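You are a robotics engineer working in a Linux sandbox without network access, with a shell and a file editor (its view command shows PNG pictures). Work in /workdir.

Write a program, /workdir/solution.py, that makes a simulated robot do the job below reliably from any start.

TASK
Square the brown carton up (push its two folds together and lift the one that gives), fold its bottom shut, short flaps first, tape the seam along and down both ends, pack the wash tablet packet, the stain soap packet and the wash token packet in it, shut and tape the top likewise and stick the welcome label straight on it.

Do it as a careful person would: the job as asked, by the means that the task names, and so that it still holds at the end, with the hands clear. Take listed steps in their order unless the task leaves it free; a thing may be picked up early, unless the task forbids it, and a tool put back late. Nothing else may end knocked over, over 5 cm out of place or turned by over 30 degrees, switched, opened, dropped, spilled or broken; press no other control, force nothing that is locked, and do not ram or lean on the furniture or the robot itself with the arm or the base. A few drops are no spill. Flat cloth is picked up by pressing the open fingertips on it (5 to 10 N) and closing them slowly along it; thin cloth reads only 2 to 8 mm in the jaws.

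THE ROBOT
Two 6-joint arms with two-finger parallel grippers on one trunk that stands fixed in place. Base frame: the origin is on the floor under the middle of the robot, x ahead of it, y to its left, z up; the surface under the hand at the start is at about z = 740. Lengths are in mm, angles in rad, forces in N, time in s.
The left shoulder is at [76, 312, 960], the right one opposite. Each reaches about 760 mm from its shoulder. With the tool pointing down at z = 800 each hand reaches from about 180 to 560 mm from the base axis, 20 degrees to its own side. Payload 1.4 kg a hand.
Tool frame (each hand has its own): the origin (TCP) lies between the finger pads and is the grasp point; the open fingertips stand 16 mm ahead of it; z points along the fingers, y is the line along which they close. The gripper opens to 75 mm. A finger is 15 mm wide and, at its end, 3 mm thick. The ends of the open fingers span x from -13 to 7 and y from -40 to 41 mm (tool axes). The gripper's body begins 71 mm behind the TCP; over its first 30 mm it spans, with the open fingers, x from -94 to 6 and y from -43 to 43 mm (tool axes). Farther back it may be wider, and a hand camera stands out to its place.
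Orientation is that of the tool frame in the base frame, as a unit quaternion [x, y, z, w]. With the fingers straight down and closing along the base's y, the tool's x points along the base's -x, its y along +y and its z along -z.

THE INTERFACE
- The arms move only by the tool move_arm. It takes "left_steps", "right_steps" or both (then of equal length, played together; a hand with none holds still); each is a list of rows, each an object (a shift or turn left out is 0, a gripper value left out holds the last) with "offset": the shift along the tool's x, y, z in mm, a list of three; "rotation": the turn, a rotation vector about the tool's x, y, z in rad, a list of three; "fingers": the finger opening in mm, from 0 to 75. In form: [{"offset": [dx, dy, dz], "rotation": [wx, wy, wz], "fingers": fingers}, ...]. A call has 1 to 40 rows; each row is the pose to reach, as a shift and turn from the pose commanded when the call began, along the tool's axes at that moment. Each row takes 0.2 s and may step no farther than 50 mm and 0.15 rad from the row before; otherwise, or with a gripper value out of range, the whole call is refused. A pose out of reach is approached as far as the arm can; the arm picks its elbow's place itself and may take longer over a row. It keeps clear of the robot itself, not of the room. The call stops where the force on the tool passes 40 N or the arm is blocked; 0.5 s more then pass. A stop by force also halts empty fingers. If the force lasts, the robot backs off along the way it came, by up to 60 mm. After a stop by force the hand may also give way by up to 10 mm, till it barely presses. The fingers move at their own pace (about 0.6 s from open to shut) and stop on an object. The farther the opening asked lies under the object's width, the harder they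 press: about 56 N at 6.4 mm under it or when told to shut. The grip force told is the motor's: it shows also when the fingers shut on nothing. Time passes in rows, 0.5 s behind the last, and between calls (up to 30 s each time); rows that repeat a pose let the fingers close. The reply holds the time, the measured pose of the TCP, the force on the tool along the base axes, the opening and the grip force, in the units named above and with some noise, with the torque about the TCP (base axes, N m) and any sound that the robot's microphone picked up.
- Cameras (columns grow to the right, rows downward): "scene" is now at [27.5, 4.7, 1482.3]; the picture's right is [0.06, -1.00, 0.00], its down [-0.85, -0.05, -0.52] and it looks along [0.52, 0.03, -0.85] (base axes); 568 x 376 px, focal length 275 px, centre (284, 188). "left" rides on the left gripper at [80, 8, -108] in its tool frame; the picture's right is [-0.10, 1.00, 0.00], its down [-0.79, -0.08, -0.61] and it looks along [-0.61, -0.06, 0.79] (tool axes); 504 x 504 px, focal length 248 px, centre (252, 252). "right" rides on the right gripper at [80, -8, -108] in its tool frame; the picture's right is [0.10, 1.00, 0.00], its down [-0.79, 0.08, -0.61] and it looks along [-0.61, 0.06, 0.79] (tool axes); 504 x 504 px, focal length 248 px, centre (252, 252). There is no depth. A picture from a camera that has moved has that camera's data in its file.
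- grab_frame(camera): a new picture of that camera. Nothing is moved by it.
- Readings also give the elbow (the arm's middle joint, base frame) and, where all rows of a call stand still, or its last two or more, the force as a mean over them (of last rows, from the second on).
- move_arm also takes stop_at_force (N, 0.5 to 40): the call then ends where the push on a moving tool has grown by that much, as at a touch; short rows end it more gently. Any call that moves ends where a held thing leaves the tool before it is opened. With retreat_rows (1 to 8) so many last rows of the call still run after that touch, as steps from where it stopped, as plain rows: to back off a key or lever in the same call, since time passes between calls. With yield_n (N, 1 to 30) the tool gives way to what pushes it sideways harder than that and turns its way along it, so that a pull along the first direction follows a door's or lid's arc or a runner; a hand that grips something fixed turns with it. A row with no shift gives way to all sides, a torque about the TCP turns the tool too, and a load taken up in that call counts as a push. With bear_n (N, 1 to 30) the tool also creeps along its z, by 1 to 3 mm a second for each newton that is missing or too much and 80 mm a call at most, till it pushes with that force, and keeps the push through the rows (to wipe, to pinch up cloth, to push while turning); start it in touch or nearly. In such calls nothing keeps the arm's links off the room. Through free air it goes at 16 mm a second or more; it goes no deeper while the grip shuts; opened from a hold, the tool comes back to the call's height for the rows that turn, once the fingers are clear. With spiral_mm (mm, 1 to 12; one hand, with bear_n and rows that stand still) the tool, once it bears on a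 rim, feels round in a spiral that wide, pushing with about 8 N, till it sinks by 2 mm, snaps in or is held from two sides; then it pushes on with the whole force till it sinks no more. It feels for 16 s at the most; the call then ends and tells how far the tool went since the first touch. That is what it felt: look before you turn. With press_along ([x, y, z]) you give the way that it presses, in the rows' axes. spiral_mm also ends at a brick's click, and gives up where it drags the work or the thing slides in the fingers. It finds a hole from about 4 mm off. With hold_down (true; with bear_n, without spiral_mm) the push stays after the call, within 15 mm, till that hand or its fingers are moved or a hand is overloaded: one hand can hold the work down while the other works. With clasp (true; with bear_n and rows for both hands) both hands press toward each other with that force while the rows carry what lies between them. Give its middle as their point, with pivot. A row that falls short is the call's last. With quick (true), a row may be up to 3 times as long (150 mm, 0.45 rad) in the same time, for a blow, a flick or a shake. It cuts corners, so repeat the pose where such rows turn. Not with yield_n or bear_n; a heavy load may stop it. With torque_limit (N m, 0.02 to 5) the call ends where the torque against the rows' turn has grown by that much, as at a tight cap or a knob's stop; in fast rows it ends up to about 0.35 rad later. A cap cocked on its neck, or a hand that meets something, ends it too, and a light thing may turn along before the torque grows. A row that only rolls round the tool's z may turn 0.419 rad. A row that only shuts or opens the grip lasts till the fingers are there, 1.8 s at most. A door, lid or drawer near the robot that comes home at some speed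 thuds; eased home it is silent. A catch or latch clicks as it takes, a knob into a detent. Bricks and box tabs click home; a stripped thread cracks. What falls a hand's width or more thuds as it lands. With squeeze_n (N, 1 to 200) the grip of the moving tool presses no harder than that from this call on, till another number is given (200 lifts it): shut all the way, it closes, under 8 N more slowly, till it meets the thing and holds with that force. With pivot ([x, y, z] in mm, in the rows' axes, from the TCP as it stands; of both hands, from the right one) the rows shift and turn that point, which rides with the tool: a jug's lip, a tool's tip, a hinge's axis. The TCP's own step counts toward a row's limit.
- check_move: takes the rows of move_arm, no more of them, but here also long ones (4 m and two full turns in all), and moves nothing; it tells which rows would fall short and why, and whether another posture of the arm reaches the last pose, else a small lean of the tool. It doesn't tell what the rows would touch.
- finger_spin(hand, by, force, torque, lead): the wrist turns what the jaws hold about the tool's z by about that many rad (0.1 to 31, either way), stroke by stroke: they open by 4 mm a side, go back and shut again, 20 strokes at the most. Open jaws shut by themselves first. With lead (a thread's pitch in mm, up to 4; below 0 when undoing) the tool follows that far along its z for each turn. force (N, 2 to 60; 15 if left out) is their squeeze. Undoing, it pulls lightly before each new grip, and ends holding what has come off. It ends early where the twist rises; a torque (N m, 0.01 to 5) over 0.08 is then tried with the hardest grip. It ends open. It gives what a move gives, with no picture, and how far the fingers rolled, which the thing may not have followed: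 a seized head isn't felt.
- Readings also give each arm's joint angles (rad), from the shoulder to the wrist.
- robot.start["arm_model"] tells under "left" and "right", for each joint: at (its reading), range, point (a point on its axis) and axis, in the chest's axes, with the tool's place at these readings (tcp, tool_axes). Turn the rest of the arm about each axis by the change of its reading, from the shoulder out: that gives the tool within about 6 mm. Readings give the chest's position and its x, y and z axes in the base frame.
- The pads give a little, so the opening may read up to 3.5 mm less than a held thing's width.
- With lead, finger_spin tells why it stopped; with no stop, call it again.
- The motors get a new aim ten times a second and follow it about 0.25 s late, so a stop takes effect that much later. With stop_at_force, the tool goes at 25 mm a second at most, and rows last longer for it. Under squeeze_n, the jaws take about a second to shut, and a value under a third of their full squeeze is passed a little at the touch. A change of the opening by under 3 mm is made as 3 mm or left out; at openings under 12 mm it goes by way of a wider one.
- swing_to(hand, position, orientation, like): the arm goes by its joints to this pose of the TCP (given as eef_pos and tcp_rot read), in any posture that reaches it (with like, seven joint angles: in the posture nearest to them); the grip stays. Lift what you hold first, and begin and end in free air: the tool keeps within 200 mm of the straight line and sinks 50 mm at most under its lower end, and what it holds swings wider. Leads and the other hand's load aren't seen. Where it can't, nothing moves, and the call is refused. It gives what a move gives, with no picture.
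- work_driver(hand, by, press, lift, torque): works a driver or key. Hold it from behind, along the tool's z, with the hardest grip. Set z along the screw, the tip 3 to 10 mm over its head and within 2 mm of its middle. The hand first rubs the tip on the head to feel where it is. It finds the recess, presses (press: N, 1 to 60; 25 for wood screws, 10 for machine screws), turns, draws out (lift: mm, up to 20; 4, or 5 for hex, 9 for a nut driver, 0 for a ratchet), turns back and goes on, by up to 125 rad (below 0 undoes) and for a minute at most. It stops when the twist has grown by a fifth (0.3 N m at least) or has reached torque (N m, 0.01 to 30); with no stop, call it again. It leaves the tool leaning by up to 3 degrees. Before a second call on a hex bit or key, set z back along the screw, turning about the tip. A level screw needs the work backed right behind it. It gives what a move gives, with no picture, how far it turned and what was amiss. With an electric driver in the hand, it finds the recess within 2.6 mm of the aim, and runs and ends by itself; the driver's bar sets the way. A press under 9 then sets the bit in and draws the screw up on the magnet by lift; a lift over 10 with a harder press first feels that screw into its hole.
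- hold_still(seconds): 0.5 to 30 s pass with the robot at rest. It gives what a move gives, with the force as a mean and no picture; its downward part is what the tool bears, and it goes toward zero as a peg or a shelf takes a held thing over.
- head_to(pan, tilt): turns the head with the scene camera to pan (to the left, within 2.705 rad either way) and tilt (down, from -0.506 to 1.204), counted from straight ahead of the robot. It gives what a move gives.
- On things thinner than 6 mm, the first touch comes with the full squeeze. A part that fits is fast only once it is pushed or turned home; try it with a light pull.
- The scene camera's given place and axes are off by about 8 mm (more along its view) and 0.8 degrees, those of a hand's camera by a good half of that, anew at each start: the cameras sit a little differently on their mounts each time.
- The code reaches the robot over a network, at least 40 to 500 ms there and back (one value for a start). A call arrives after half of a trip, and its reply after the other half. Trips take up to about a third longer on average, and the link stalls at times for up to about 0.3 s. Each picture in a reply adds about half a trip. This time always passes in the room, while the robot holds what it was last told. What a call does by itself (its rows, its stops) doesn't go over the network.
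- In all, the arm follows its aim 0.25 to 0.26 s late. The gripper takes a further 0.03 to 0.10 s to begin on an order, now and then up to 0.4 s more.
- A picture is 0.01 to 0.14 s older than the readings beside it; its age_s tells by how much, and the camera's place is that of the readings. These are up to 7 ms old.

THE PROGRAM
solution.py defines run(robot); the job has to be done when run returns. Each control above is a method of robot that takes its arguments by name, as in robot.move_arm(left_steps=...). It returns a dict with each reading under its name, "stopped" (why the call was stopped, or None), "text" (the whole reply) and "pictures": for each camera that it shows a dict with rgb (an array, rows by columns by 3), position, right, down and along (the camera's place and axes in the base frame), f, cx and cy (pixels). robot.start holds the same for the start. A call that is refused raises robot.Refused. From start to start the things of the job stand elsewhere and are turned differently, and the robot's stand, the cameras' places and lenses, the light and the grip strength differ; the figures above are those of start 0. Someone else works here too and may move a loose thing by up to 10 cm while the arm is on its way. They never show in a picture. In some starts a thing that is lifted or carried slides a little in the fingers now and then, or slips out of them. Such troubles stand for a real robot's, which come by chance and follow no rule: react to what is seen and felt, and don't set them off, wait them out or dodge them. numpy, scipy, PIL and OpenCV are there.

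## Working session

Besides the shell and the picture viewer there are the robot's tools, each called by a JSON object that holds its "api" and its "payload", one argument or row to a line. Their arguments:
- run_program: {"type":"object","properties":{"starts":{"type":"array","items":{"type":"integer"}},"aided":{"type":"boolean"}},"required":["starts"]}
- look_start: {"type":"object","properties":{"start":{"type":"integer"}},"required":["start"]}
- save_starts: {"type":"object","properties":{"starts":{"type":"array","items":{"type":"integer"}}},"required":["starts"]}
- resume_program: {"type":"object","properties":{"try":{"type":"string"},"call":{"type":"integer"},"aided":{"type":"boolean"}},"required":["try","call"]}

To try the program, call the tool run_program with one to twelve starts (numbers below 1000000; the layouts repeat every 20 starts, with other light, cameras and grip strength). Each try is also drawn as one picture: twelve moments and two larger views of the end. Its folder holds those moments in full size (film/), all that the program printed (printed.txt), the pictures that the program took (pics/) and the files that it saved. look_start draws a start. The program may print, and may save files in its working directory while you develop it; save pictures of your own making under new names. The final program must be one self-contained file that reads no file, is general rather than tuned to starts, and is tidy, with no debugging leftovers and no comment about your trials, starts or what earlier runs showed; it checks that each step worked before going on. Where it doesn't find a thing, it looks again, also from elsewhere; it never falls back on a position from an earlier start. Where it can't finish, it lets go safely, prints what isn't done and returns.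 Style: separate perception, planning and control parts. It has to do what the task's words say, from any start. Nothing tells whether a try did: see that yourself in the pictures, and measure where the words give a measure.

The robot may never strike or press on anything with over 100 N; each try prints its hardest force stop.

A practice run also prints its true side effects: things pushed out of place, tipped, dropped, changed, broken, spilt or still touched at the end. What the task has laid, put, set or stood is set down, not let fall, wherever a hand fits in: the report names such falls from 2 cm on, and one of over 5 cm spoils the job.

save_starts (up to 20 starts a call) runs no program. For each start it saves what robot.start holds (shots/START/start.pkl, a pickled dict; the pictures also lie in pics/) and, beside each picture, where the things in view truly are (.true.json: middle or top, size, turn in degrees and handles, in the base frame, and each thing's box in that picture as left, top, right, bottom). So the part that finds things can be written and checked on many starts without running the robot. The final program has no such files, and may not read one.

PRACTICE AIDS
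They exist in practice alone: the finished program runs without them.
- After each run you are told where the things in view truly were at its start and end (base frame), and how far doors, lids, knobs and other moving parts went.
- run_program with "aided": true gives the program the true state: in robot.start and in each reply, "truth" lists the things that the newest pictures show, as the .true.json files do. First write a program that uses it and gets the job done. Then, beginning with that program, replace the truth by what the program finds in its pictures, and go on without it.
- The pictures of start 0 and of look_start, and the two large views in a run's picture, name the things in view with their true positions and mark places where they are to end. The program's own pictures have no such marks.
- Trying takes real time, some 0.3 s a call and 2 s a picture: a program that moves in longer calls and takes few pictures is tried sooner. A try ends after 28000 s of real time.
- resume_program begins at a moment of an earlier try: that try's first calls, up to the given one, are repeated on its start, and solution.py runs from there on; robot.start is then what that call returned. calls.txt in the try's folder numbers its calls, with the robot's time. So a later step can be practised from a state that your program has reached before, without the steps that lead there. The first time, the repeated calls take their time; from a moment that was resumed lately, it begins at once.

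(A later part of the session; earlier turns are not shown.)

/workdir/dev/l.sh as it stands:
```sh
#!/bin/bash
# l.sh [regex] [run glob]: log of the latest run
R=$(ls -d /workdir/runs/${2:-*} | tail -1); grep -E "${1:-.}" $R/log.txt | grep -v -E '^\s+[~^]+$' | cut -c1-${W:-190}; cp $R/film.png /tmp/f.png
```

```bash
cd /workdir/dev; cat ../src/s_carton.py
```

```text
BENT = 35 * DEG        # a long flap that leans in this far can be pressed flat from above


class CartonWork(Worker):
    """Squaring, turning and folding the carton."""

    def slide_flat(self):
        """Slide the flat carton to where both hands can get at its folds."""
        carton, goal = self.carton, self.stations.flat

        def plan(pose):
            route = slide_route(carton, pose, goal, self.around(carton), self.scene.table)
            route = route[:max(3, np.searchsorted(np.maximum.accumulate(gap_between(pose, route)[1]), 50 * DEG))]
            moves = max(flat_sliding_moves(self.arms, route), key=lambda pair: self.mark(pair, HERE, carton))
            return self.ways(moves, HERE, carton)

        for _ in range(6):
            pose = self.scene.poses[carton]
            if np.less(gap_between(pose, goal), (45, 0.2)).all() and self.mark(squaring_moves(self.arms), pose, carton) > 0:
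                return
            paths = self.approach(carton, plan)
            self.control.follow(part(paths, 1), 10)
            self.control.follow({arm: dragging(arm, path[1:-1], 6) for arm, path in paths.items()}, 10)
            self.control.lift(self.arms)
            self.scene.poses[carton] = ridden(self.scene.poses[carton], paths, 1, -2)
            self.eyes.confirm(carton, self.arms)

    def square_up(self):
        """Open the flat carton into a tube."""
        carton, height = self.carton, 6.5       # the fingertip has to meet the fold's edge, neither under nor over it
        for _ in range(7):
            if carton.flat():
                self.slide_flat()
            if carton.shape[0] >= 58 * DEG:
                return
            height += self.lift_fold(height)
            self.eyes.locate(carton)
        raise Trouble("the carton does not open")

    def lift_fold(self, height):
        """Push the two folds together, lift the one that gives, and take it far enough over that the tube stays open.

        Returns by how much higher the fingertip should meet a flat carton that has not opened.
        """
        carton, control, (left, right) = self.carton, self.control, self.arms
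        corner = carton.shape[0]
        paths = self.approach(carton, lambda pose: self.ways(squaring_moves(self.arms, corner), pose, carton))
        pose, angles, lifting = self.scene.poses[carton], squaring_angles(corner), Contact(right)
        outward, hinge = pose[:3, 0], carry(pose, [(LONG - SHORT * np.cos(corner)) / 2, 0, 0])
        control.follow(part(paths, 1), 10)
        control.follow({arm: arm.pressing(path[1], -3 * EZ) for arm, path in paths.items()}, 6)
        bar = shift(0, 0, left.tip()[2] - TABLE) @ paths[left][3]
        arc = shift(0, 0, right.tip()[2] - TABLE + height - 3) @ paths[right][3:]
        barring = shift(14 * -outward + 3 * EZ) @ bar, shift(3 * EZ) @ bar, *[left.pressing(bar, -3 * EZ)] * 3
        for held, gap in zip(barring, (14, 10, 6, 2, -5)):
            control.follow({left: held, right: lifting.command(shift(gap * outward) @ arc[0])}, 6)
            lifting.learn(0.8 * (gap > 0))

        def push(k, force, rise=0.0, step=8.0):
            slope = min(angles[k], 90 * DEG) / 2.5
            inward = -np.cos(slope) * outward - np.sin(slope) * EZ
            control.follow({left: left.pressing(bar, 0.7 * force * outward - 4 * EZ),
                            right: lifting.command(shift(0, 0, rise) @ arc[k], force * inward)}, step)
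            lifting.learn(0.6 if angles[k] < 40 * DEG else 0.2)

        def overshot():
            return np.hypot((right.tip() - hinge) @ outward, right.tip()[2] - TABLE) < SHORT - 16

        def start_opening():
            """Lift the fold of the flat carton under a hard push. The folds come nearer to each other only if it opens."""
            for force in (3, 6, 9):
                push(0, force)
            if overshot():
                return -2.5
            shut = self.span()
            for force, rise in ((12, 4), (13, 12), (14, 22)):
                push(0, force, rise)
            for force in (14, 20):
                push(1, force)
                push(2, 9)
                if self.span() < shut - 3:
                    return -1.5 * overshot()
            return 2.0

        higher = start_opening() if carton.flat() else 0.0
        if higher:
            push(0, 6, 4)
            push(0, 0, 4)
            carton.expect(corner=(8, 10))
        else:
            for k in range(3 if carton.flat() else 0, len(angles)):
                push(k, np.interp(angles[k], np.array([30, 45, 60]) * DEG, [9, 5, 4]))
            for k in np.flatnonzero(angles > 70 * DEG)[-2::-1]:
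                push(k, 0, step=12)
            carton.expect(corner=(75, 10))
        control.follow({arm: shift(-arm.side * 35 * outward + 25 * EZ) @ arm.pose() for arm in self.arms}, 10)
        self.scene.poses[carton] = pose @ shift(SHORT / 2 * (np.cos(carton.shape[0]) - np.cos(corner)), 0, 0)
        return higher

    def clasping(self, start, goal, spin=0.0):
        """Each hand's mark and move for taking the carton from start to goal."""
        clasp = Clasp(self.carton, start, goal, spin)
        kinds = [clasp.holding_move] if spin else [clasp.holding_move, clasp.shoving_move]
        marked = [[(self.mark([move], HERE, self.carton), move) for move in (kind(arm) for kind in kinds)] for arm in self.arms]
        return zip(*(max(options, key=lambda option: option[0]) for options in marked))

    def clasp(self, goal, spin=0.0):
        """Take the carton between both hands to a place, spinning it about the line between them."""
        carton, control, openings = self.carton, self.control, {}

        def plan(pose):
            _, moves = self.clasping(pose, goal, spin)
            openings.update({move.arm: move.opening for move in moves})
            return self.ways(moves, HERE, carton)

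        def pressed(arm, which, force):
            tips = [place(paths[hand][which] @ TIP) for hand in (arm, arm.other)]
            return arm.pressing(paths[arm][which], force * unit(tips[1] - tips[0]) + EZ)

        def squeezing(which):
            return {arm: pressed(arm, which, squeeze) for arm in self.arms}

        paths = self.approach(carton, plan, openings)
        give = max(gap_between(pressed(arm, np.s_[:], 9), path)[0].max() for arm, path in paths.items())
        squeeze = 9 if spin else 9 * min(1, 45 / give)      # the robot halts an arm that trails its command too far
        control.follow(part(paths, 1), 15)
        control.settle(part(paths, 1), 3)
        control.follow(part(paths, 2), 8)
        control.follow(squeezing(2), 4)
        span = self.span()
        for some in np.array_split(np.arange(3, len(paths[self.left]) - 3), 1 + int(spin)):
            control.follow(squeezing(some), 12, 0.08)
            if self.span() < span - 18:     # the fingertips have slipped off the walls
                control.follow({arm: shift(0, 0, np.array([0, 40])) @ shift(0, arm.side * 30, 0) @ path[some[-1]] for arm, path in paths.items()}, 10)
                return
        control.follow(squeezing(-3), 5)
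        control.follow(part(paths, np.s_[-3:-1]), 6)
        control.follow(part(paths, -1), 15)
        self.scene.poses[carton] = goal

    def shift_shut(self, goal):
        """Take the shut carton to a place, or as far toward it as the hands can turn it at once."""
        carton, pose = self.carton, self.scene.poses[self.carton]
        stages = blend(pose, nearest_like(goal, pose), np.array([1, 0.7, 0.5, 0.3]))
        marks = np.array([sorted(next(self.clasping(pose, stage))) for stage in stages])
        best = np.minimum(marks, [0.0, 0.3]).sum(1).argmax()        # one hand with a good hold is enough
        if marks[best, 0] > HOPELESS:
            self.clasp(stages[best])
            self.eyes.confirm(carton, self.arms)

    def stand_up(self):
        """Tip the open tube so that its bottom flaps point up."""
        if self.carton.stance == "lying":
            self.square_up()
            self.tip_up()
        self.eyes.tell_stance(open_tube)
        if self.carton.stance == "lying":
            raise Trouble("the carton did not stand up")

    def tip_up(self):
        """Lift the lying tube by its near upper flap, over its far edge, until it stands."""
        carton, control, station = self.carton, self.control, self.stations.crosswise["on flaps"]

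        def move(pose, arm, goal):
            return tipping_move(arm, carton, tipped(carton, facing_right(pose), goal))

        def mark(way):
            return self.mark([move(self.scene.poses[carton], *way)], HERE, carton) - gap_between(way[1], station)[0] / 300

        goals = shift(np.linspace(0, -min(station[0, 3] - 315, inside(self.scene.table, place(station)) - 50), 3), 0, 0) @ station
        arm, goal = max(itertools.product(self.arms, goals), key=mark)
        path = self.approach(carton, lambda pose: self.ways([move(pose, arm, goal)], HERE, carton), 44)[arm]
        level = np.flatnonzero(gap_between(path[0], path)[1] < 0.1)[-1]
        control.settle({arm: path[0]})
        control.follow({arm: path[1]}, 10)
        control.settle({arm: path[1]})
        control.grip([arm], 20)
        control.follow({arm: path[2:level + 1]}, 8)
        control.grip([arm], 0, squeeze_n=200)
        carton.stance, carton.shape[0], self.scene.poses[carton] = "on flaps", np.pi - carton.shape[0], goal
        control.follow({arm: path[level:-1]}, 10, 0.06)
        control.grip([arm], 50)
        control.follow({arm: path[-1]})

    def turn_over(self):
        """Stand the carton on its taped bottom; if it slips in the hands, it may come to rest on an end wall first."""
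        carton, station = self.carton, self.stations.flipping

        def ease(pose):
            return min(next(self.clasping(pose, nearest_like(station, pose), spin)))

        for _ in range(4):
            self.eyes.tell_stance(half_shut)
            if carton.stance == "on bottom":
                return
            spin = np.pi if carton.stance == "on flaps" else np.pi / 2
            for slack in (0.1, 0.3, 0.6, 1.0):
                if ease(self.scene.poses[carton]) > ease(station) - slack:
                    break
                self.shift_shut(station)
            self.clasp(nearest_like(station, self.scene.poses[carton]), spin)
        raise Trouble("the carton does not turn over")

    def turn_by_flap(self, goal):
        """Take the carton to a place by one of its upright long flaps."""
        carton, control = self.carton, self.control

        def plan(pose):
            route = slide_route(carton, pose, nearest_like(goal, pose), self.around(carton), self.scene.table)
            moves = [flap_carrying_move(arm, carton, route) for arm in self.arms]
            return self.ways([max(moves, key=lambda move: self.mark([move], HERE, carton))], HERE, carton)

        (arm, path), = self.approach(carton, plan, 50).items()
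        control.follow({arm: path[1]}, 12)
        control.settle({arm: path[1]})
        control.grip([arm], 0, squeeze_n=200)
        control.follow({arm: shift(0, 0, 3) @ path[1:-1]}, 12, 0.08)
        control.settle({arm: path[-2]})
        control.grip([arm], 50)
        control.follow({arm: path[-1]})
        self.scene.poses[carton] = path[-2] @ inv(path[1]) @ self.scene.poses[carton]
        self.eyes.locate(carton)

    def bring(self, goal, moves, facing):
        """See to it that the standing carton is near a station and that some moves can be done on it."""
        carton = self.carton
        for _ in range(4):
            pose = self.scene.poses[carton]
            distance, angle = gap_between(pose, nearest_like(goal, pose))
            if distance < 40 and angle < 0.15 and (self.mark(moves, facing(pose) @ carton.middle(), carton)
                                                   > self.mark(moves, goal @ carton.middle(), carton) - 0.25):
                return
            if carton.shape[[1, 3]].max() < 20 * DEG:
                self.turn_by_flap(goal)
            else:
                self.shift_shut(goal)

    def crosswise(self):
        self.bring(self.stations.crosswise[self.carton.stance], crosswise_moves(self.arms, self.carton.stance), facing_right)

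    def true_up(self):
        """Make the standing tube square, so that its short flaps fit between the long walls."""
        carton, control = self.carton, self.control

        def plan(pose):
            route = blend(facing_right(pose), self.stations.crosswise[carton.stance], np.linspace(0, 1, 4))
            return self.ways(truing_moves(self.arms, route, np.linspace(carton.shape[0], past_square, 4)), HERE, carton)

        for _ in range(4):
            skew = np.pi / 2 - carton.shape[0]
            if abs(skew) < 5.5 * DEG:
                return
            past_square = np.pi / 2 + np.clip(skew, -10 * DEG, 10 * DEG)
            paths = self.approach(carton, plan, 50)
            control.follow(part(paths, 1), 12)
            control.settle(part(paths, 1))
            control.grip(self.arms, 0, squeeze_n=200)
            control.follow(part(paths, np.s_[2:-1]), 10, 0.08)
            control.settle(part(paths, -2), 2.5)
            control.grip(self.arms, 50)
            control.follow(part(paths, -1))
            self.scene.poses[carton] = nearest_like(self.stations.crosswise[carton.stance], self.scene.poses[carton])
            carton.expect(corner=(90, 8))
            self.eyes.locate(carton)

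    def lengthwise(self):
        self.bring(self.stations.lengthwise[self.carton.stance], closing_moves(self.arms), facing_ahead)

    def fold_shut(self):
        """Fold the upper flaps in, the short ones first; each of them only if it still stands."""
        carton = self.carton
        if carton.shape[[2, 4]].min() < 45 * DEG:
            self.crosswise()
            if carton.stance == "on flaps":
                self.true_up()
            self.fold_short_flaps()
        for arm in self.arms:
            self.lengthwise()
            if carton.shape[self.long_flap(arm)] < BENT:
                self.fold_long_flap(arm)

    def long_flap(self, arm):
        """The number in the carton's shape of the long flap on a hand's side."""
        return 1 if arm.side * self.scene.poses[self.carton][0, 0] > 0 else 3

    def fold_short_flaps(self):
        """Fold both short flaps in and pinch them against their walls, so that they spring back no higher than level."""
        carton, control = self.carton, self.control
        paths = self.approach(carton, lambda pose: self.ways(short_flap_moves(self.arms), facing_right(pose) @ carton.middle(), carton), 60)
        left_way = facing_right(self.scene.poses[carton])[:3, 0] * -1

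        def deep(inset, up=0.0):
            return {arm: shift(arm.side * (18 - inset) * left_way + up * EZ) @ path[-1] for arm, path in paths.items()}

        control.follow(part(paths, 1), 10)
        control.settle(part(paths, 1), 3)
        control.follow(part(paths, np.s_[2:]), 6)
        control.follow(deep(10, -6), 2, fingers=dict.fromkeys(self.arms, (60, 40)), squeeze_n=15)
        control.follow(deep(3, -10), 2, fingers=dict.fromkeys(self.arms, (40, 30)))
        for opening in (18, 11, 32):
            control.grip(self.arms, opening)
        control.follow(deep(15), 4, fingers=dict.fromkeys(self.arms, (32, 55)), squeeze_n=200)
        control.follow(deep(15, 70), 8)
        control.follow(deep(15, 125), 15)
        carton.expect(corner=(89, 3), long=(0, 4), short=(90, 12))
        self.eyes.locate(carton)
        if not short_flaps_in(self.eyes.views[0], facing_right(self.scene.poses[carton]) @ carton.middle()):
            carton.expect(short=(0, 20))
            raise Trouble("a short flap has not stayed down")

    def fold_long_flap(self, arm):
        """Bend the long flap on a hand's side deep in; it springs back about half way."""
        carton, control = self.carton, self.control
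        paths = self.approach(carton, lambda pose: self.ways(long_flap_moves(arm), facing_ahead(pose) @ carton.middle(), carton))
        push, back, work = paths[arm], paths[arm.other], facing_ahead(self.scene.poses[carton]) @ carton.middle()
        outward, hinge = arm.side * work[:3, 1], carry(work, [0, arm.side * (SHORT + BOARD) / 2, LONG_HINGE])
        control.follow({arm: push[1], arm.other: blend(back[0], back[1], 0.9)}, 10)
        control.settle({arm: push[1], arm.other: back[1]}, 3)
        force, backing = 2.5, 1.0
        for _ in range(30):     # each hand pushes only square to the card, so that it does not slide on it
            inward, up = (hinge - arm.tip()) @ outward, (arm.tip() - hinge)[2]
            angle = np.arctan2(inward, up) + 12 * DEG
            if angle > 99 * DEG or force > 11:
                break
            way, along = -np.cos(angle) * outward - np.sin(angle) * EZ, np.cos(angle) * EZ - np.sin(angle) * outward
            tip = hinge + np.clip(np.hypot(inward, up), 44, 53) * along
            hand = moved_to(blend(push[1], push[-1], np.clip(angle / (90 * DEG), 0, 1)), tip) @ inv(TIP)
            control.follow({arm: arm.pressing(hand, force * way),
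                            arm.other: arm.other.pressing(back[1], (backing + 1.2 * force * np.cos(angle)) * outward - EZ)}, 7)
            force = max(force + 0.13 * (tip - arm.tip()) @ way, 0)
            backing += 0.1 * (place(back[1] @ TIP) - arm.other.tip()) @ outward
        control.follow({arm: shift(0, 0, 4) @ arm.pose(), arm.other: back[0]}, 8)
        control.follow({arm: [shift(y * outward + z * EZ) @ push[-1] for y, z in ((3, 25), (21, 55), (48, 85))]}, 10)
        flap = self.long_flap(arm)
        carton.shape[flap], carton.doubt[flap] = 48 * DEG, 10 * DEG
        self.eyes.confirm(carton, self.arms)
        if self.gauge_long_flap(arm) < BENT:
            raise Trouble("a long flap has not stayed bent")

    def gauge_long_flap(self, arm):
        """Note how far the latest pictures show the long flap on a hand's side to be folded."""
        carton, flap = self.carton, self.long_flap(arm)
        carton.shape[flap] = long_flap_fold(self.eyes.views, carton, self.scene.poses[carton], flap, self.scene.outlines([carton]))
        return carton.shape[flap]


def ridden(pose, paths, first, last):
    """Where a thing gets to that lies under the fingertips of both hands while they go along their paths."""
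    def line(k):
        a, b = (place(path[k] @ TIP) for path in paths.values())
        return frame((a + b) / 2, EZ, b - a)
    return line(last) @ inv(line(first)) @ pose
```

```bash
cd /workdir/dev; cat ../src/p_eyes.py ../src/f_finders.py
```

```text
class Eyes:
    """Takes the pictures that perception needs and keeps the scene up to date."""

    def __init__(self, control, carton):
        self.control, self.scene, self.carton = control, control.scene, carton
        self.views = []         # those of the latest glance
        self.grip_bias = np.eye(4)

    def survey(self):
        """Look at the table from many postures, calibrate the arms and cameras by that, and find all things."""
        control, scene = self.control, self.scene
        self.stand_back(rest_pose, OPEN)
        control.note(control.robot.head_to(pan=0, tilt=1.05))
        overview = control.view()
        hand_views, postures = {arm: [] for arm in control.arms}, {arm: [] for arm in control.arms}
        for arm in control.arms:
            for q in survey_postures(arm, scene):
                control.travel(arm, arm.pose(q))
                hand_views[arm].append(control.view(arm))
                postures[arm].append(arm.q)
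            control.travel(arm, rest_pose(arm))
        camera, errors, agreement = calibrate([overview], hand_views, postures)
        if agreement < 0.25:
            raise Trouble("the cameras' pictures do not agree with each other")
        overview.put(overview.pose @ camera)
        for arm in control.arms:
            vars(arm).update(vars(adjusted(arm, errors[arm])))
            for view, q in zip(hand_views[arm], postures[arm]):
                view.put(arm.pose(q) @ arm.camera)
        views = hand_views[control.left] + hand_views[control.right]
        scene.table = find_table(overview)
        marks = {thing: find([overview], thing, scene.table) for thing in [self.carton] + PACKETS}
        common, camera, _ = level_frame(overview, views, {thing: found[0] for thing, found in marks.items() if found})
        for arm in control.arms:
            arm.base = common @ arm.base
        for view in views:
            view.put(common @ view.pose)
        overview.put(common @ overview.pose @ camera)
        control.scene_camera, scene.table = overview.pose, find_table(overview)
        scene.unseen = scene.sides(scene.table[:, 1].min(), scene.table[:, 1].max())
        for thing in [LEAFLET, LABEL, GUN, self.carton] + PACKETS:
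            if not any(self.update(thing, [first] + [v for v in [overview] + views if v is not first]) for first in [overview] + views):
                raise Trouble("the %s is not to be found" % thing.name)

    def stand_back(self, where, opening=None):
        """Take both hands to their places; the higher one goes first, unless the other is in its way."""
        first, second = sorted(self.control.arms, key=lambda arm: -arm.tip()[2])
        for arm, excuses in ((first, [Trouble]), (second, []), (first, [])):
            if np.linalg.norm(place(where(arm)) - place(arm.pose())) > 40:
                with contextlib.suppress(*excuses):
                    self.control.travel(arm, where(arm), None if arm.holding else opening)

    def update(self, thing, views):
        """Fit one thing to the views. False if they do not show it."""
        scene = self.scene
        behind, last = scene.outlines([thing]), scene.poses.get(thing)
        found = find(views, thing, scene.table, behind, last)
        mark = found[2] if found else 1.5
        if thing in PACKETS and mark < 1.8:
            rolled = thing.rolled()
            better = find(views, rolled, scene.table, behind, None if last is None else shift(0, 0, rolled.level - thing.level) @ last)
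            if better and better[2] > mark + 0.15:
                found = better
                vars(thing).update(vars(rolled))
        if found:
            scene.poses[thing] = found[0]
            thing.reshape(found[1])
        return bool(found)

    def glance(self, thing, arms):
        """Look for a thing with the scene camera and with some hands, as they stand."""
        self.views = [self.control.view()] + [self.control.view(arm) for arm in arms]
        return self.update(thing, self.views)

    def view_held(self, arm, camera):
        """A view in which what a hand holds is not taken to hide itself."""
        thing, arm.holding = arm.holding, None
        view = self.control.view(camera)
        arm.holding = thing
        return view

    def note_grip(self, arm):
        """See by how much a hand's camera misplaces a thing that has just been gripped."""
        self.grip_bias = camera_error(self.view_held(arm, arm), arm.holding.outline(arm.pose() @ inv(arm.grip)))

    def gauge_grip(self, arm):
        """See how the thing in a hand sits between its pads now."""
        views = [self.view_held(arm, None), self.view_held(arm, arm)]
        views[1].put(views[1].pose @ self.grip_bias)
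        arm.grip = seen_grip(views, arm.holding, arm.pose(), arm.grip)

    def tell_stance(self, judge):
        """Find the carton, and let a judge (`open_tube` or `half_shut`) tell which way up it is."""
        scene, carton = self.scene, self.carton
        self.stand_back(watch_pose)
        self.views = [self.control.view()] + [self.control.view(arm) for arm in self.control.arms]
        shape, scene.poses[carton] = judge(self.views, scene.table, scene.outlines([carton]), scene.poses[carton])
        vars(carton).update(vars(shape))

    def review(self):
        """Find anew the small things that are no longer where they were seen last. Returns them."""
        scene, view = self.scene, self.control.view()
        moved = [thing for thing in PACKETS + [GUN] if thing in scene.poses and gone(view, thing, scene.poses[thing], scene.outlines([thing]))]
        for thing in moved:
            self.locate(thing)
        return moved

    def confirm(self, thing, arms):
        """Look again at a thing that has just been handled."""
        if not self.glance(thing, arms):
            self.locate(thing)

    def locate(self, thing):
        """Get the arms out of the way and find a thing; look from other places if that fails."""
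        arms = [arm for arm in self.control.arms if not arm.holding]
        for where in (watch_pose, rest_pose) if thing is self.carton else (rest_pose, watch_pose):
            self.stand_back(where)
            if self.glance(thing, arms if where is watch_pose else []):
                return self.scene.poses[thing]
        for arm in arms:
            for q in survey_postures(arm, self.scene, 3):
                self.control.travel(arm, arm.pose(q))
                if self.glance(thing, [arm]):
                    return self.scene.poses[thing]
            self.control.travel(arm, rest_pose(arm))
        raise Trouble("the %s is not to be found" % thing.name)


# ======================================================================================================================
# Perception: finding the things
# ======================================================================================================================

COLOURS = {     # least and greatest brightness, redness and yellowness
    "table": ((1.8, 0.42, -0.2), (2.7, 1.2, 0.14)), "card": ((2.2, -0.02, 0.15), (3.25, 0.25, 0.44)),
    "tape": ((2.2, 0.2, 0.47), (3.15, 0.75, 1.1)), "red": ((2.72, 0.55, -0.2), (3.2, 1.4, 0.2)),
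    "white": ((3.05, -0.14, -0.14), (4, 0.09, 0.11)), "blue": ((1.8, -1.3, -1.4), (3.2, -0.28, -0.42)),
    "green": ((1.8, -1.5, 0.2), (3.2, -0.42, 1.1)), "yellow": ((2.3, -0.12, 0.72), (3.3, 0.17, 1.8)),
    "blue in the carton": ((1.6, -1.3, -1.4), (3.2, 0, -0.25)), "green in the carton": ((1.6, -1.5, 0.1), (3.2, -0.3, 1.4)),
    "yellow in the carton": ((1.9, -0.1, 0.85), (3.3, 0.5, 2.2))}


def coloured(view, colours):
    return np.any([cv2.inRange(view.tones, *COLOURS[c]) for c in colours], 0) & ~view.hidden


def patches(mask, bridge=1):
    """The pixels of each connected patch of a mask, largest first; gaps of some pixels are bridged."""
    labels, _ = ndimage.label(cv2.dilate(np.uint8(mask), np.ones((bridge, bridge))))
    labels *= mask
    sizes = np.bincount(labels.ravel())[1:]
    return [np.argwhere(labels == k + 1)[:, ::-1] for k in np.argsort(-sizes)[:12] if sizes[k] >= 12]


def filled(view, pixels, mask=None):
    """Mask of the convex hull of some pixels, drawn into a given mask or a new one."""
    mask = np.zeros(view.size[::-1], np.uint8) if mask is None else mask
    return cv2.fillConvexPoly(mask, cv2.convexHull(np.int32(8 * np.clip(pixels, -3000, 3000))), 1, shift=3)


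def silhouette(view, blocks):
    mask = np.zeros(view.size[::-1], np.uint8)
    for block in blocks:
        if (carry(inv(view.pose), block.corners())[:, 2] > 0).all():
            filled(view, view.project(block.corners()), mask)
    return mask > 0


def open_to_view(view, blocks):
    return ~view.hidden & ~silhouette(view, list(blocks) + ROBOT_BLOCKS[:1])


def find_table(view):
    """Corners of the part of the table top that the view shows."""
    found = patches(ndimage.binary_opening(coloured(view, ["table"]), iterations=2), 3)
    if not found or len(found[0]) < 4000:
        raise Trouble("the table is not in sight")
    pixels = np.concatenate([patch for patch in found if len(patch) > 1000])        # the things may cut it in two
    return cv2.convexHull(np.float32(view.on_level(pixels, TABLE)[:, :2]))[:, 0]


def inside(table, points):
    """How far points lie within the table's rim."""
    rim = ConvexHull(table).equations
    return -(np.asarray(points)[..., :2] @ rim[:, :2].T + rim[:, 2]).max(-1)


def overlaid(view, thing, patch, known, yaw, level):
    """Share of overlap and pose of a thing that is shifted, at one yaw, until its silhouette covers a patch best."""
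    def middle(mask):
        moments = cv2.moments(np.uint8(mask))
        return np.array([moments["m10"], moments["m01"]]) / max(moments["m00"], 1)

    def drawn():
        return silhouette(view, thing.outline(pose)) & known

    centre = middle(patch)
    spot = view.on_level(centre, level)
    pose = flat_pose(*spot[:2], thing.level, yaw)
    for _ in range(2):
        mask = drawn()
        pose = shift(spot - view.on_level(middle(mask) if mask.any() else centre, level)) @ pose
    x, y, w, h = cv2.boundingRect(np.uint8(patch))
    reach, window = 2 + max(w, h) // 6, np.s_[max(0, y - h // 2):y + h + h // 2, max(0, x - w // 2):x + w + w // 2]
    shifts = np.moveaxis(np.mgrid[-reach:reach + 1, -reach:reach + 1][::-1], 0, -1)
    common = cv2.matchTemplate(np.pad(np.float32(patch[window]), reach), np.float32(drawn()[window]), cv2.TM_CCORR)
    best = np.unravel_index(np.argmax(common - 0.5 * np.sum(shifts ** 2, -1)), common.shape)
    pose = shift(view.on_level(centre + shifts[best], level) - spot) @ pose
    mask = drawn()
    return (mask & patch).sum() / (mask | patch).sum(), pose


def rough_poses(view, thing, table, behind=()):
    """Poses at which a thing's silhouette covers a patch of its colours, each with the share of overlap; best first."""
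    corners = np.concatenate([b.corners() for b in thing.parts])
    top = thing.level + corners[:, 2].max()
    space = np.array([(x, y, z) for x, y in table for z in (TABLE, top)])
    mask = coloured(view, thing.colours)
    if np.all(carry(inv(view.pose), space)[:, 2] > 0):
        mask &= filled(view, view.project(space)) > 0
    known = open_to_view(view, behind)
    scale = view.f / (view.pose[2, 3] - top + 100)
    if isinstance(thing, Packet):
        near = ndimage.distance_transform_edt(~mask) < 8 * scale + 1
        for pixels in patches(coloured(view, ["white"])):
            if len(pixels) < 5000 * scale ** 2 and near[pixels[:, 1], pixels[:, 0]].mean() > 0.1:
                mask[pixels[:, 1], pixels[:, 0]] = True
    found = []
    for pixels in patches(mask & known, 2 + int(scale * (20 if thing is GUN else 6 if isinstance(thing, Packet) else 0)))[:4]:
        patch = filled(view, pixels) > 0
        if len(thing.parts) > 1:
            patch[:] = False
            patch[pixels[:, 1], pixels[:, 0]] = True
        patch &= known
        tried = [overlaid(view, thing, patch, known, yaw, (thing.level + top) / 2) for yaw in np.arange(0, thing.period - 1e-3, 7.5 * DEG)]
        scores = np.array([score for score, _ in tried])
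        found += [tried[k] for k in np.flatnonzero((scores >= np.roll(scores, 1)) & (scores > np.roll(scores, -1)))]
    return sorted([f for f in found if inside(table, place(f[1])) > -30], key=lambda f: -f[0])


def slid(pose, x):
    """A pose shifted over the table by x[0], x[1] and turned about the vertical through it by x[2]."""
    return moved_to(turn(EZ, x[2]) @ pose, place(pose) + [x[0], x[1], 0])


def refine(views, thing, pose, behind=()):
    """Fit a thing's outline to the views, from a pose nearby. Returns a mark up to 2, the pose and the change of shape."""
    cameras = [view.pose for view in views]
    x, _, share = fit_outline(views, lambda x: (thing.outline(slid(pose, x), x[3:]), cameras), np.r_[8, 8, 0.12, thing.doubt],
                              None, behind, tries=150)
    right, seen = 0, 1
    for view in views:
        blocks = thing.outline(slid(pose, x), x[3:])
        drawn = silhouette(view, blocks) & open_to_view(view, [*behind, *blocks[:thing.red_parts]])
        right, seen = right + np.sum(drawn & ~coloured(view, ["table"])), seen + drawn.sum()
    return share + right / seen, slid(pose, x), x[3:]


def sighted(view, thing, pose):
    """A thing's pose as a hand's camera sees it from close by, or None. Its height is left free to take up the hand's own error."""
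    def moved(x):
        return shift(0, 0, x[3]) @ slid(pose, x)

    x, _, share = fit_outline([view], lambda x: (thing.outline(moved(x)), [view.pose]), [8, 8, 0.1, 6], tries=200)
    return moved(x) if share > 0.8 else None


def camera_error(view, blocks):
    """The correction of a hand camera's pose that lays the outline of some blocks close by on the picture."""
    x, _, share = fit_outline([view], lambda x: (blocks, [view.pose @ twist(x)]), [6, 6, 6, 0.015, 0.015, 0.015], tries=200)
    return twist(x * (share > 0.6))


def seen_grip(views, thing, hand, grip):
    """The grip on a thing that may have slid or turned between the pads, from the scene camera's view and the hand's own."""
    def fit(tilt):
        def slipped(x):
            return grip @ shift(x[:3]) @ turn(EY, tilt + x[3])

        def model(x):
            return thing.outline(hand @ inv(slipped(x))), [shift(x[4:]) @ views[0].pose, views[1].pose]

        x, _, share = fit_outline(views, model, [7, 1, 2, 0.1, 3, 3, 3], tries=150)
        return share - abs(tilt) / 8, slipped(x)

    mark, seen = max(map(fit, np.array([0, -6, 6, -14, 14, -23, 23, -32, 32]) * DEG), key=lambda found: found[0])
    return seen if mark > 0.58 else grip


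def find(views, thing, table, behind=(), last=None):
    """Pose, change of shape and mark of a thing, which is sought by its colours and where it was last; None if not seen."""
    guesses = []
    if last is not None:
        spots = carry(last, thing.balls()[:, :3])
        views = sorted(views, key=lambda view: -view.shows(spots, behind).mean().round(1))
        guesses.append(last)
    rough = rough_poses(views[0], thing, table, behind)
    for overlap, pose in rough[:4]:
        if last is not None:
            pose = pose @ turn(EZ, wrap(yaw_of(pose) - yaw_of(last), thing.period) - yaw_of(pose) + yaw_of(last))
        elif isinstance(thing, Carton) and thing.flat():
            pose = bottom_first(views[0], pose)
        elif thing is LABEL and pose[0, 1] < 0:
            pose = pose @ turn(EZ, np.pi)
        if overlap > max(0.3, rough[0][0] - 0.12) and not any(np.less(gap_between(pose, g), (12, 0.15)).all() for g in guesses):
            guesses.append(pose)
    fits = [refine(views, thing, pose, behind) for pose in guesses]
    if thing is GUN:        # its round roll fits at any yaw, so a new pose has to show the handle
        fits = [fit for fit, pose in zip(fits, guesses)
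                if pose is last or colour_share(views, carry(fit[1], GUN.handle_top), ["red"], behind) > 0.5]
    mark, pose, change = max(fits, key=lambda fit: fit[0] + 0.1 * (last is not None and fit is fits[0]), default=(0, 0, 0))
    return (pose, change, mark) if mark > 1.35 else None


def bottom_first(view, flat):
    """The flat carton's pose with x toward the fold that gives: its top layer is slit a short wall's width from the other."""
    def slit_darkness(pose):
        points = carry(pose, [((SHORT - LONG) / 2 + dx, y, 9) for dx in range(-14, 15, 2) for y in (-110, -90, -70, 70, 90, 110)])
        tones = tone(view.sample(view.rgb, view.project(points)))[:, 0].reshape(-1, 6)
        return (np.median(tones, 0) - tones.min(0)) @ view.shows(points, ROBOT_BLOCKS).reshape(-1, 6).all(0)
    return max((flat, flat @ turn(EZ, np.pi)), key=slit_darkness)


def level_frame(scene_view, hand_views, poses):
    """Settle heights and slopes, which rays alone leave open, by the things that lie on the table.

    Returns a correction of all poses, a further one of the scene camera, and the things' poses.
    """
    things, middle = list(poses), shift(450, 0, TABLE)

    def unpack(x):
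        common = middle @ twist(np.r_[0, 0, x[:3], 0]) @ inv(middle)
        return common, twist(x[3:9]), {t: slid(poses[t], d) for t, d in zip(things, x[9:].reshape(-1, 3))}

    def model(x, count):
        common, camera, placed = unpack(x)
        cameras = [common @ v.pose for v in hand_views] + [common @ scene_view.pose @ camera]
        return [b for t in things for b in t.outline(placed[t])], cameras[:count]

    def together(y):
        return np.r_[y[:3], np.zeros(6), np.tile([y[3], y[4], 0], len(things))]

    rough, _, _ = fit_outline(hand_views, lambda y: model(together(y), len(hand_views)), [8, 0.015, 0.015, 5, 5], rounds=2, tries=100)
    spread = np.r_[8, 0.015, 0.015, 5, 5, 8, 0.01, 0.01, 0.01, np.tile([8, 8, 0.1], len(things))]
    x, _, _ = fit_outline(hand_views + [scene_view], lambda x: model(x, None), spread, together(rough), rounds=4, tries=30)
    return unpack(x)
```

```bash
cd /workdir/dev; W=150 ./l.sh "." 109_start41 | awk '/==== STEP stick/,/RAISE/' | cut -c1-130 | head -150; cat ../src/j_stations.py
```

```text
==== STEP stick the label on #728
STEP shift_shut 
STEP clasp 
   #730 t1146 l [441 199 860] lag [1 2 3] F [1 1 1] w 75.2 m0.78
      box [399  94 -21] z792 tilt0 up0 W87 BT=90 FT=90 LT=96
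   #731 t1151 r [358 -18 859] lag [-1 -3  1] F [1 0 2] w 0.0 m0.36
SEE #734 carton 1.54 [397  86 162] [87 88 95 87 94] err [-2.1 -8.1  2.5] z792 W87 BB=90 BT=90 FT=90 LT=96
   #735 t1153 l [430 186 814] lag [0 1 2] F [0 1 0] w 75.2 m0.66
   #735 t1153 r [364 -13 812] lag [-1  0  0] F [ 1  1 -1] w 0.0 m0.19
      box [399  94 -21] z792 tilt0 up0 W87 BB=90 BT=90 FT=90 LT=96
   #736 t1155 l [427 166 812] lag [ 5  6 -1] F [ 2  2 -1] w 75.2 m0.61
   #736 t1155 r [373  12 814] lag [ 0 -1  2] F [-3 -4  3] w 0.0 m0.22
      box [397  91 -19] z792 tilt0 up0 W87 BB=90 BT=90 FT=90 LT=96
   #737 t1157 l [427 162 815] lag [29 30 -6] F [3 8 0] w 75.2 m0.60
   #737 t1157 r [375  13 816] lag [ -5 -18 -28] F [-4 -7  0] w 0.0 m0.21
      box [398  91 -18] z793 tilt0 up0 W87 BB=90 BT=90 FT=90 LT=96
   #738 t1160 l [454 132 821] lag [28 22 -5] F [-1  6  1] w 75.2 m0.56
   #738 t1160 r [344  27 821] lag [ -1 -30 -33] F [-5 -6 -1] w 0.0 m0.21
      box [395  91 -42] z795 tilt2 up2 W87 BB=90 BT=90 FT=90 LT=96
   #739 t1161 l [457 131 820] lag [31 21  1] F [3 6 3] w 75.2 m0.56
   #739 t1161 r [345  28 820] lag [ -1 -29 -27] F [-5 -8  2] w 0.0 m0.18
      box [396  92 -42] z795 tilt2 up2 W87 BB=90 BT=90 FT=90 LT=96
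   #740 t1164 l [483 140 816] lag [ 0 -3  4] F [-3  0 -1] w 75.2 m0.48
   #740 t1164 r [310  28 810] lag [ 1  0 -2] F [0 0 0] w 0.0 m0.12
      box [396  93 -44] z792 tilt0 up0 W87 BB=90 BT=90 FT=90 LT=96
   #741 t1165 l [489 146 855] lag [-2 -3 -2] F [-1  0  0] w 75.2 m0.43
   #741 t1165 r [305  24 857] lag [ 3  2 -1] F [ 0  1 -3] w 0.0 m0.34
SEE #744 carton 1.70 [397  92 136] [89 86 95 87 94] err [ 0.5 -1.2 -0.1] z792 W87 BB=90 BT=90 FT=90 LT=96
CK shift_shut 745
STEP shift_shut 
CK shift_shut 746
STEP shift_shut 
CK shift_shut 747
STEP shift_shut 
CK shift_shut 748
STEP shift_shut 
CK shift_shut 749
STEP peel_label 
   #750 t1177 r [ 384 -357  845] lag [ 2 -2  2] F [-1 -1  2] w 40.0 m0.32
      box [396  93 -44] z792 tilt0 up0 W87 BT=90 FT=90 LT=96
SEE #752 label 1.97 [ 456 -346  -85] err [-8.  -5.7 -0.5]
   #753 t1178 r [ 382 -352  843] lag [2 0 0] F [ 2 -2 -1] w 40.0 m0.29
   #755 t1179 r [ 384 -351  843] lag [ 1 -2  2] F [0 0 0] w 40.0 m0.29
   #756 t1180 r [ 384 -350  840] lag [0 0 0] F [0 1 0] w 40.0 m0.29
   #757 t1181 r [ 385 -351  841] lag [ 0  0 -1] F [1 1 2] w 40.0 m0.30
   #758 t1183 r [ 418 -347  813] lag [-2  1  0] F [-2  0  1] w 40.0 m0.37
   #760 t1184 r [ 419 -346  811] lag [-1  1  0] F [-1  0  1] w 40.0 m0.37
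   #761 t1184 r [ 420 -347  812] lag [-1  1 -1] F [ 0  1 -2] w 40.0 m0.38
   #762 t1185 r [ 421 -349  813] lag [ 1  0 -1] F [0 0 2] w 40.0 m0.38
   #763 t1187 r [ 423 -346  829] lag [-2  3  0] F [-2  0  2] w 6.8 m0.40
   #764 t1188 r [ 423 -347  827] lag [-1  1 -1] F [-1  2 -2] w 6.8 m0.40
   #765 t1189 r [ 424 -346  827] lag [ 0  1 -1] F [-1  0  0] w 0.0 m0.41
   #766 t1193 r [ 405 -349  954] lag [ 1  0 -3] F [ 0  1 -2] w 0.0 m0.63
   #767 t1196 r [ 385 -426 1103] lag [ 1  0 -2] F [-2  0 -3] w 0.0 m0.53
   #768 t1199 l [ 382  417 1111] lag [ 0 -4  3] F [1 0 0] w 75.2 m0.51
      box [396  93 -43] z792 tilt0 up0 W87 FT=90 LT=96
CK peel_label 770
STEP lay_label 
RAISE the right hand has no posture for the step path:1119 < ways:2106 < <lambda>:2774 < approach:2186 < lay_label:2774 < stick_la
class Stations:
    """The places on the table where the steps are best done, chosen by reach and by the room between the other things."""

    def __init__(self, scene, arms, carton):
        self.table, self.arms = scene.table, arms
        self.fixed = scene.blocks(PACKETS + [carton, "table"])
        self.taken = []                 # balls of the carton and the hands in the planned steps
        self.lengthwise, self.crosswise = {}, {}
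        for stance in ("on flaps", "on bottom"):
            box = Carton(stance, 90)
            moves = closing_moves(arms)
            self.lengthwise[stance] = self.choose(box, np.arange(-45, -4, 5), [m.within(box.middle()) for m in moves], flat_pose(390, 30, 0, -0.3))
            moves = crosswise_moves(arms, stance)
            self.crosswise[stance] = self.choose(box, [-90, -80, -100], [m.within(box.middle()) for m in moves],
                                                 moved_to(inv(ACROSS), place(self.lengthwise[stance])))
        beside = moved_to(inv(ACROSS), place(self.crosswise["on flaps"]) - (SHORT / 2) * EY)
        tube, shut = Carton("lying", 76), Carton("on flaps", 90, 90)
        tipping = tipped(tube, shift(-55, 0, 0), shift(-55, 0, 0))
        self.flat = self.choose(carton, [-90, -80, -100, -70, -110], squaring_moves(arms) + [tipping_move(arms[0], tube, tipping)],
                                beside, overhang=35)
        self.taken += [carry_balls(self.flat @ pose, tube.balls()) for pose in tipping]
        flip = Clasp(shut, HERE, HERE, np.pi)
        self.flipping = self.choose(shut, [0, -10, 10], [flip.holding_move(arm) for arm in arms], moved_to(HERE, place(self.lengthwise["on flaps"])))
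        self.taken.append(carry_balls(self.flipping, flip.swept))
        route = slide_route(carton, scene.poses[carton], self.flat, self.fixed, self.table)
        taken = np.concatenate(self.taken + [carry_balls(route, carton.balls()).reshape(-1, 4)])
        taken = taken[taken[:, 2] - taken[:, 3] < TABLE + 90]
        self.taken = taken[np.unique(taken // 8, axis=0, return_index=True)[1]]

    def choose(self, thing, yaws, moves, near, overhang=8):
        mark, spot = carton_spot(thing, yaws, moves, near, self.table, self.fixed, overhang=overhang)
        if mark <= HOPELESS:
            raise Trouble("there is no place on the table for one of the steps")
        self.taken += [carry_balls(spot, bounds(thing).balls(40))] + [move.balls(move.path(spot, self.fixed)) for move in moves]
        return spot


def bounds(thing):
    centres = thing.balls()[:, :3]
    return Block(shift((centres.min(0) + centres.max(0)) / 2), np.ptp(centres, axis=0))


def carton_spot(carton, yaws, moves, near, table, blocks, taken=None, overhang=8):
    """Mark and pose of the best place for doing some moves on the carton, not far from another place."""
    x, y, yaw = (column[:, 0] for column in grid(np.arange(290, 500, 12), np.arange(-120, 200, 15), yaws))
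    spots, hull = flat_pose(x, y, carton.level, yaw * DEG), bounds(carton)
    spots = spots[inside(table, carry(spots, hull.corners())).min(1) > -overhang]
    cost = (-crowding(clearance(carry_balls(spots, hull.balls(40)), blocks, taken), 30) + np.abs(wrap(yaw_of(spots) - yaw_of(near), np.pi)) / 3
            + np.linalg.norm((place(spots) - place(near))[:, :2], axis=1) / 800)
    mark, best = best_station(spots, cost, moves, blocks)
    return mark, spots[best]


def label_spot(arms, box, roll, blocks):
    """Mark and pose of that place for the label, on a carton with its middle at a pose, where both hands have the most room."""
    laying, pinning = laying_move(arms[1], roll), pinning_move(arms[0])

    def mark(spot):
        ease, way = laying.best(spot, blocks, None, HOPELESS)
        return ease if ease <= HOPELESS else min(ease, pinning.best(spot, blocks, letting_go(arms[1], spot @ laying.paths[way]), HOPELESS)[0])

    marks = [mark(spot) for spot in box @ LABEL_SPOTS]
    return max(marks), box @ LABEL_SPOTS[np.argmax(marks)]


def labelling_spot(arms, carton, scene):
    """Where the shut carton is to stand for its label, clear of the hand at the feeder, and the roll of that hand."""
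    arm, label, blocks, plans = arms[1], scene.poses[LABEL], scene.blocks([carton, "table"]), [(HOPELESS, 0, None)]
    for roll in ROLLS:
        peeling, laying = peeling_move(arm, roll), laying_move(arm, roll)
        mark, way = peeling.best(label, scene.blocks([LABEL, carton, "table"]), None, HOPELESS)
        anywhere = Move(arm, carton.middle() @ LABEL_SPOTS[:, None, None] @ laying.paths, laying.cost, 12, room=laying.room)
        for yaw in (15, 30, 45, 60, -75, -90, -105):
            ease, spot = carton_spot(carton, [yaw], [anywhere], scene.poses[carton], scene.table, blocks, peeling.balls(label @ peeling.paths[way]))
            if min(mark, ease) > max(plans, key=lambda plan: plan[0])[0]:
                room = min(label_spot(arms, box, roll, blocks)[0] for box in spot @ turn(EZ, np.array([-0.1, 0.1])) @ carton.middle())
                plans.append((min(mark, ease) + min(room + 0.2, 0), roll, spot))
    _, roll, spot = max(plans, key=lambda plan: plan[0])
    if spot is None:
        raise Trouble("there is no place for labelling the carton")
    return spot, roll


def regrip_spot(arm, scene, taken, getting_there):
    """Where to lay the gun, turned round, so that the hand can take it in the grip for taping."""
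    now = scene.poses[GUN]
    x, y, yaw = (column[:, 0] for column in grid(np.arange(220, 520, 25), np.arange(-600, -200, 25), np.arange(-165, 166, 15)))
    spots = flat_pose(x, y, GUN.level, yaw_of(now) + yaw * DEG)
    spots = spots[(inside(scene.table, carry(spots, GUN.hull()[:, :3])).min(1) > 15) & (wielding_move(arm).ease(spots)[1][:, 0] > 0)]
    others = scene.blocks([GUN, "table"] + [thing for thing in scene.poses if isinstance(thing, Carton)])
    midway = blend(now, spots[:, None], [0.25, 0.5, 0.75])
    gaps = np.minimum(clearance(carry_balls(spots, GUN.hull()), others, taken), 10 + clearance(carry_balls(midway, GUN.hull()), others).min(1))
    distance, angle = gap_between(now, spots)
    moves = [wielding_move(arm), carrying_move(arm, GUN, HERE[None]).also_at(now, others)]
    mark, best = best_station(spots, -crowding(gaps, 35) + distance / 700 + angle / 8, moves, others, getting_there)
    if mark <= HOPELESS:
        raise Trouble("there is no place to turn the tape gun round")
    return spots[best]


def parking_spot(arm, packet, scene, stations, getting_there):
    """The nearest place where a packet is out of the way and easy to take from above; None if it cannot be carried to any."""
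    now = scene.poses[packet]
    x, y, yaw = (column[:, 0] for column in grid(np.arange(200, 560, 20), np.arange(140, 600, 20), np.arange(-75, 91, 15)))
    spots = flat_pose(x, y, packet.level, yaw_of(now) + yaw * DEG)
    spots = np.r_[now[None], spots[inside(scene.table, place(spots)) > 65]]
    hull, others = Block(np.eye(4), packet.size).balls(50), scene.blocks([packet, "table"])
    gaps = clearance(carry_balls(spots, hull), others, stations.taken)
    distance, angle = gap_between(now, spots)
    cost = -crowding(gaps, 35) + 0.45 * (distance > 0) + distance / 700 + angle / 5
    moves = [picking_move(arm, packet), carrying_move(arm, packet, HERE[None]).also_at(now, others)]
    carton = bounds(Carton("on bottom", 90)).grown(15).carried(stations.crosswise["on bottom"])
    mark, best = best_station(spots, cost, moves, others + [carton], getting_there)
    return spots[best] if mark > HOPELESS else None


def dragging_route(arm, packet, scene):
    """The straight way along which a packet that cannot be gripped is best drawn to where it can, or at least nearer."""
    now, others = scene.poses[packet], scene.blocks([packet, "table"])
    dx, dy = (column[:, 0] for column in grid(np.arange(-150, 61, 15), np.arange(-150, 151, 15)))
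    spots = (shift(dx, dy, 0) @ now)[np.hypot(dx, dy) > 30]
    spots = spots[inside(scene.table, place(spots)) > 50]
    routes = np.array([blend(now, spot, np.linspace(0, 1, 7)) for spot in spots])
    gaps = clearance(carry_balls(routes[:, 2:], Block(np.eye(4), packet.size).balls(30)), others).min(1)
    tipping = np.abs(unit(place(spots) - place(now)) @ now[:3, 1]) * packet.size[2] / packet.size[1]
    cost = gap_between(now, spots)[0] / 300 + np.maximum(tipping - 0.6, 0) - crowding(gaps, 12)
    mark, best = best_station(spots, cost, [carrying_move(arm, packet, HERE[None])], others)
    return routes[best if mark > HOPELESS else np.argmin(cost + gap_between(arm.base, spots)[0] / 100)]
```

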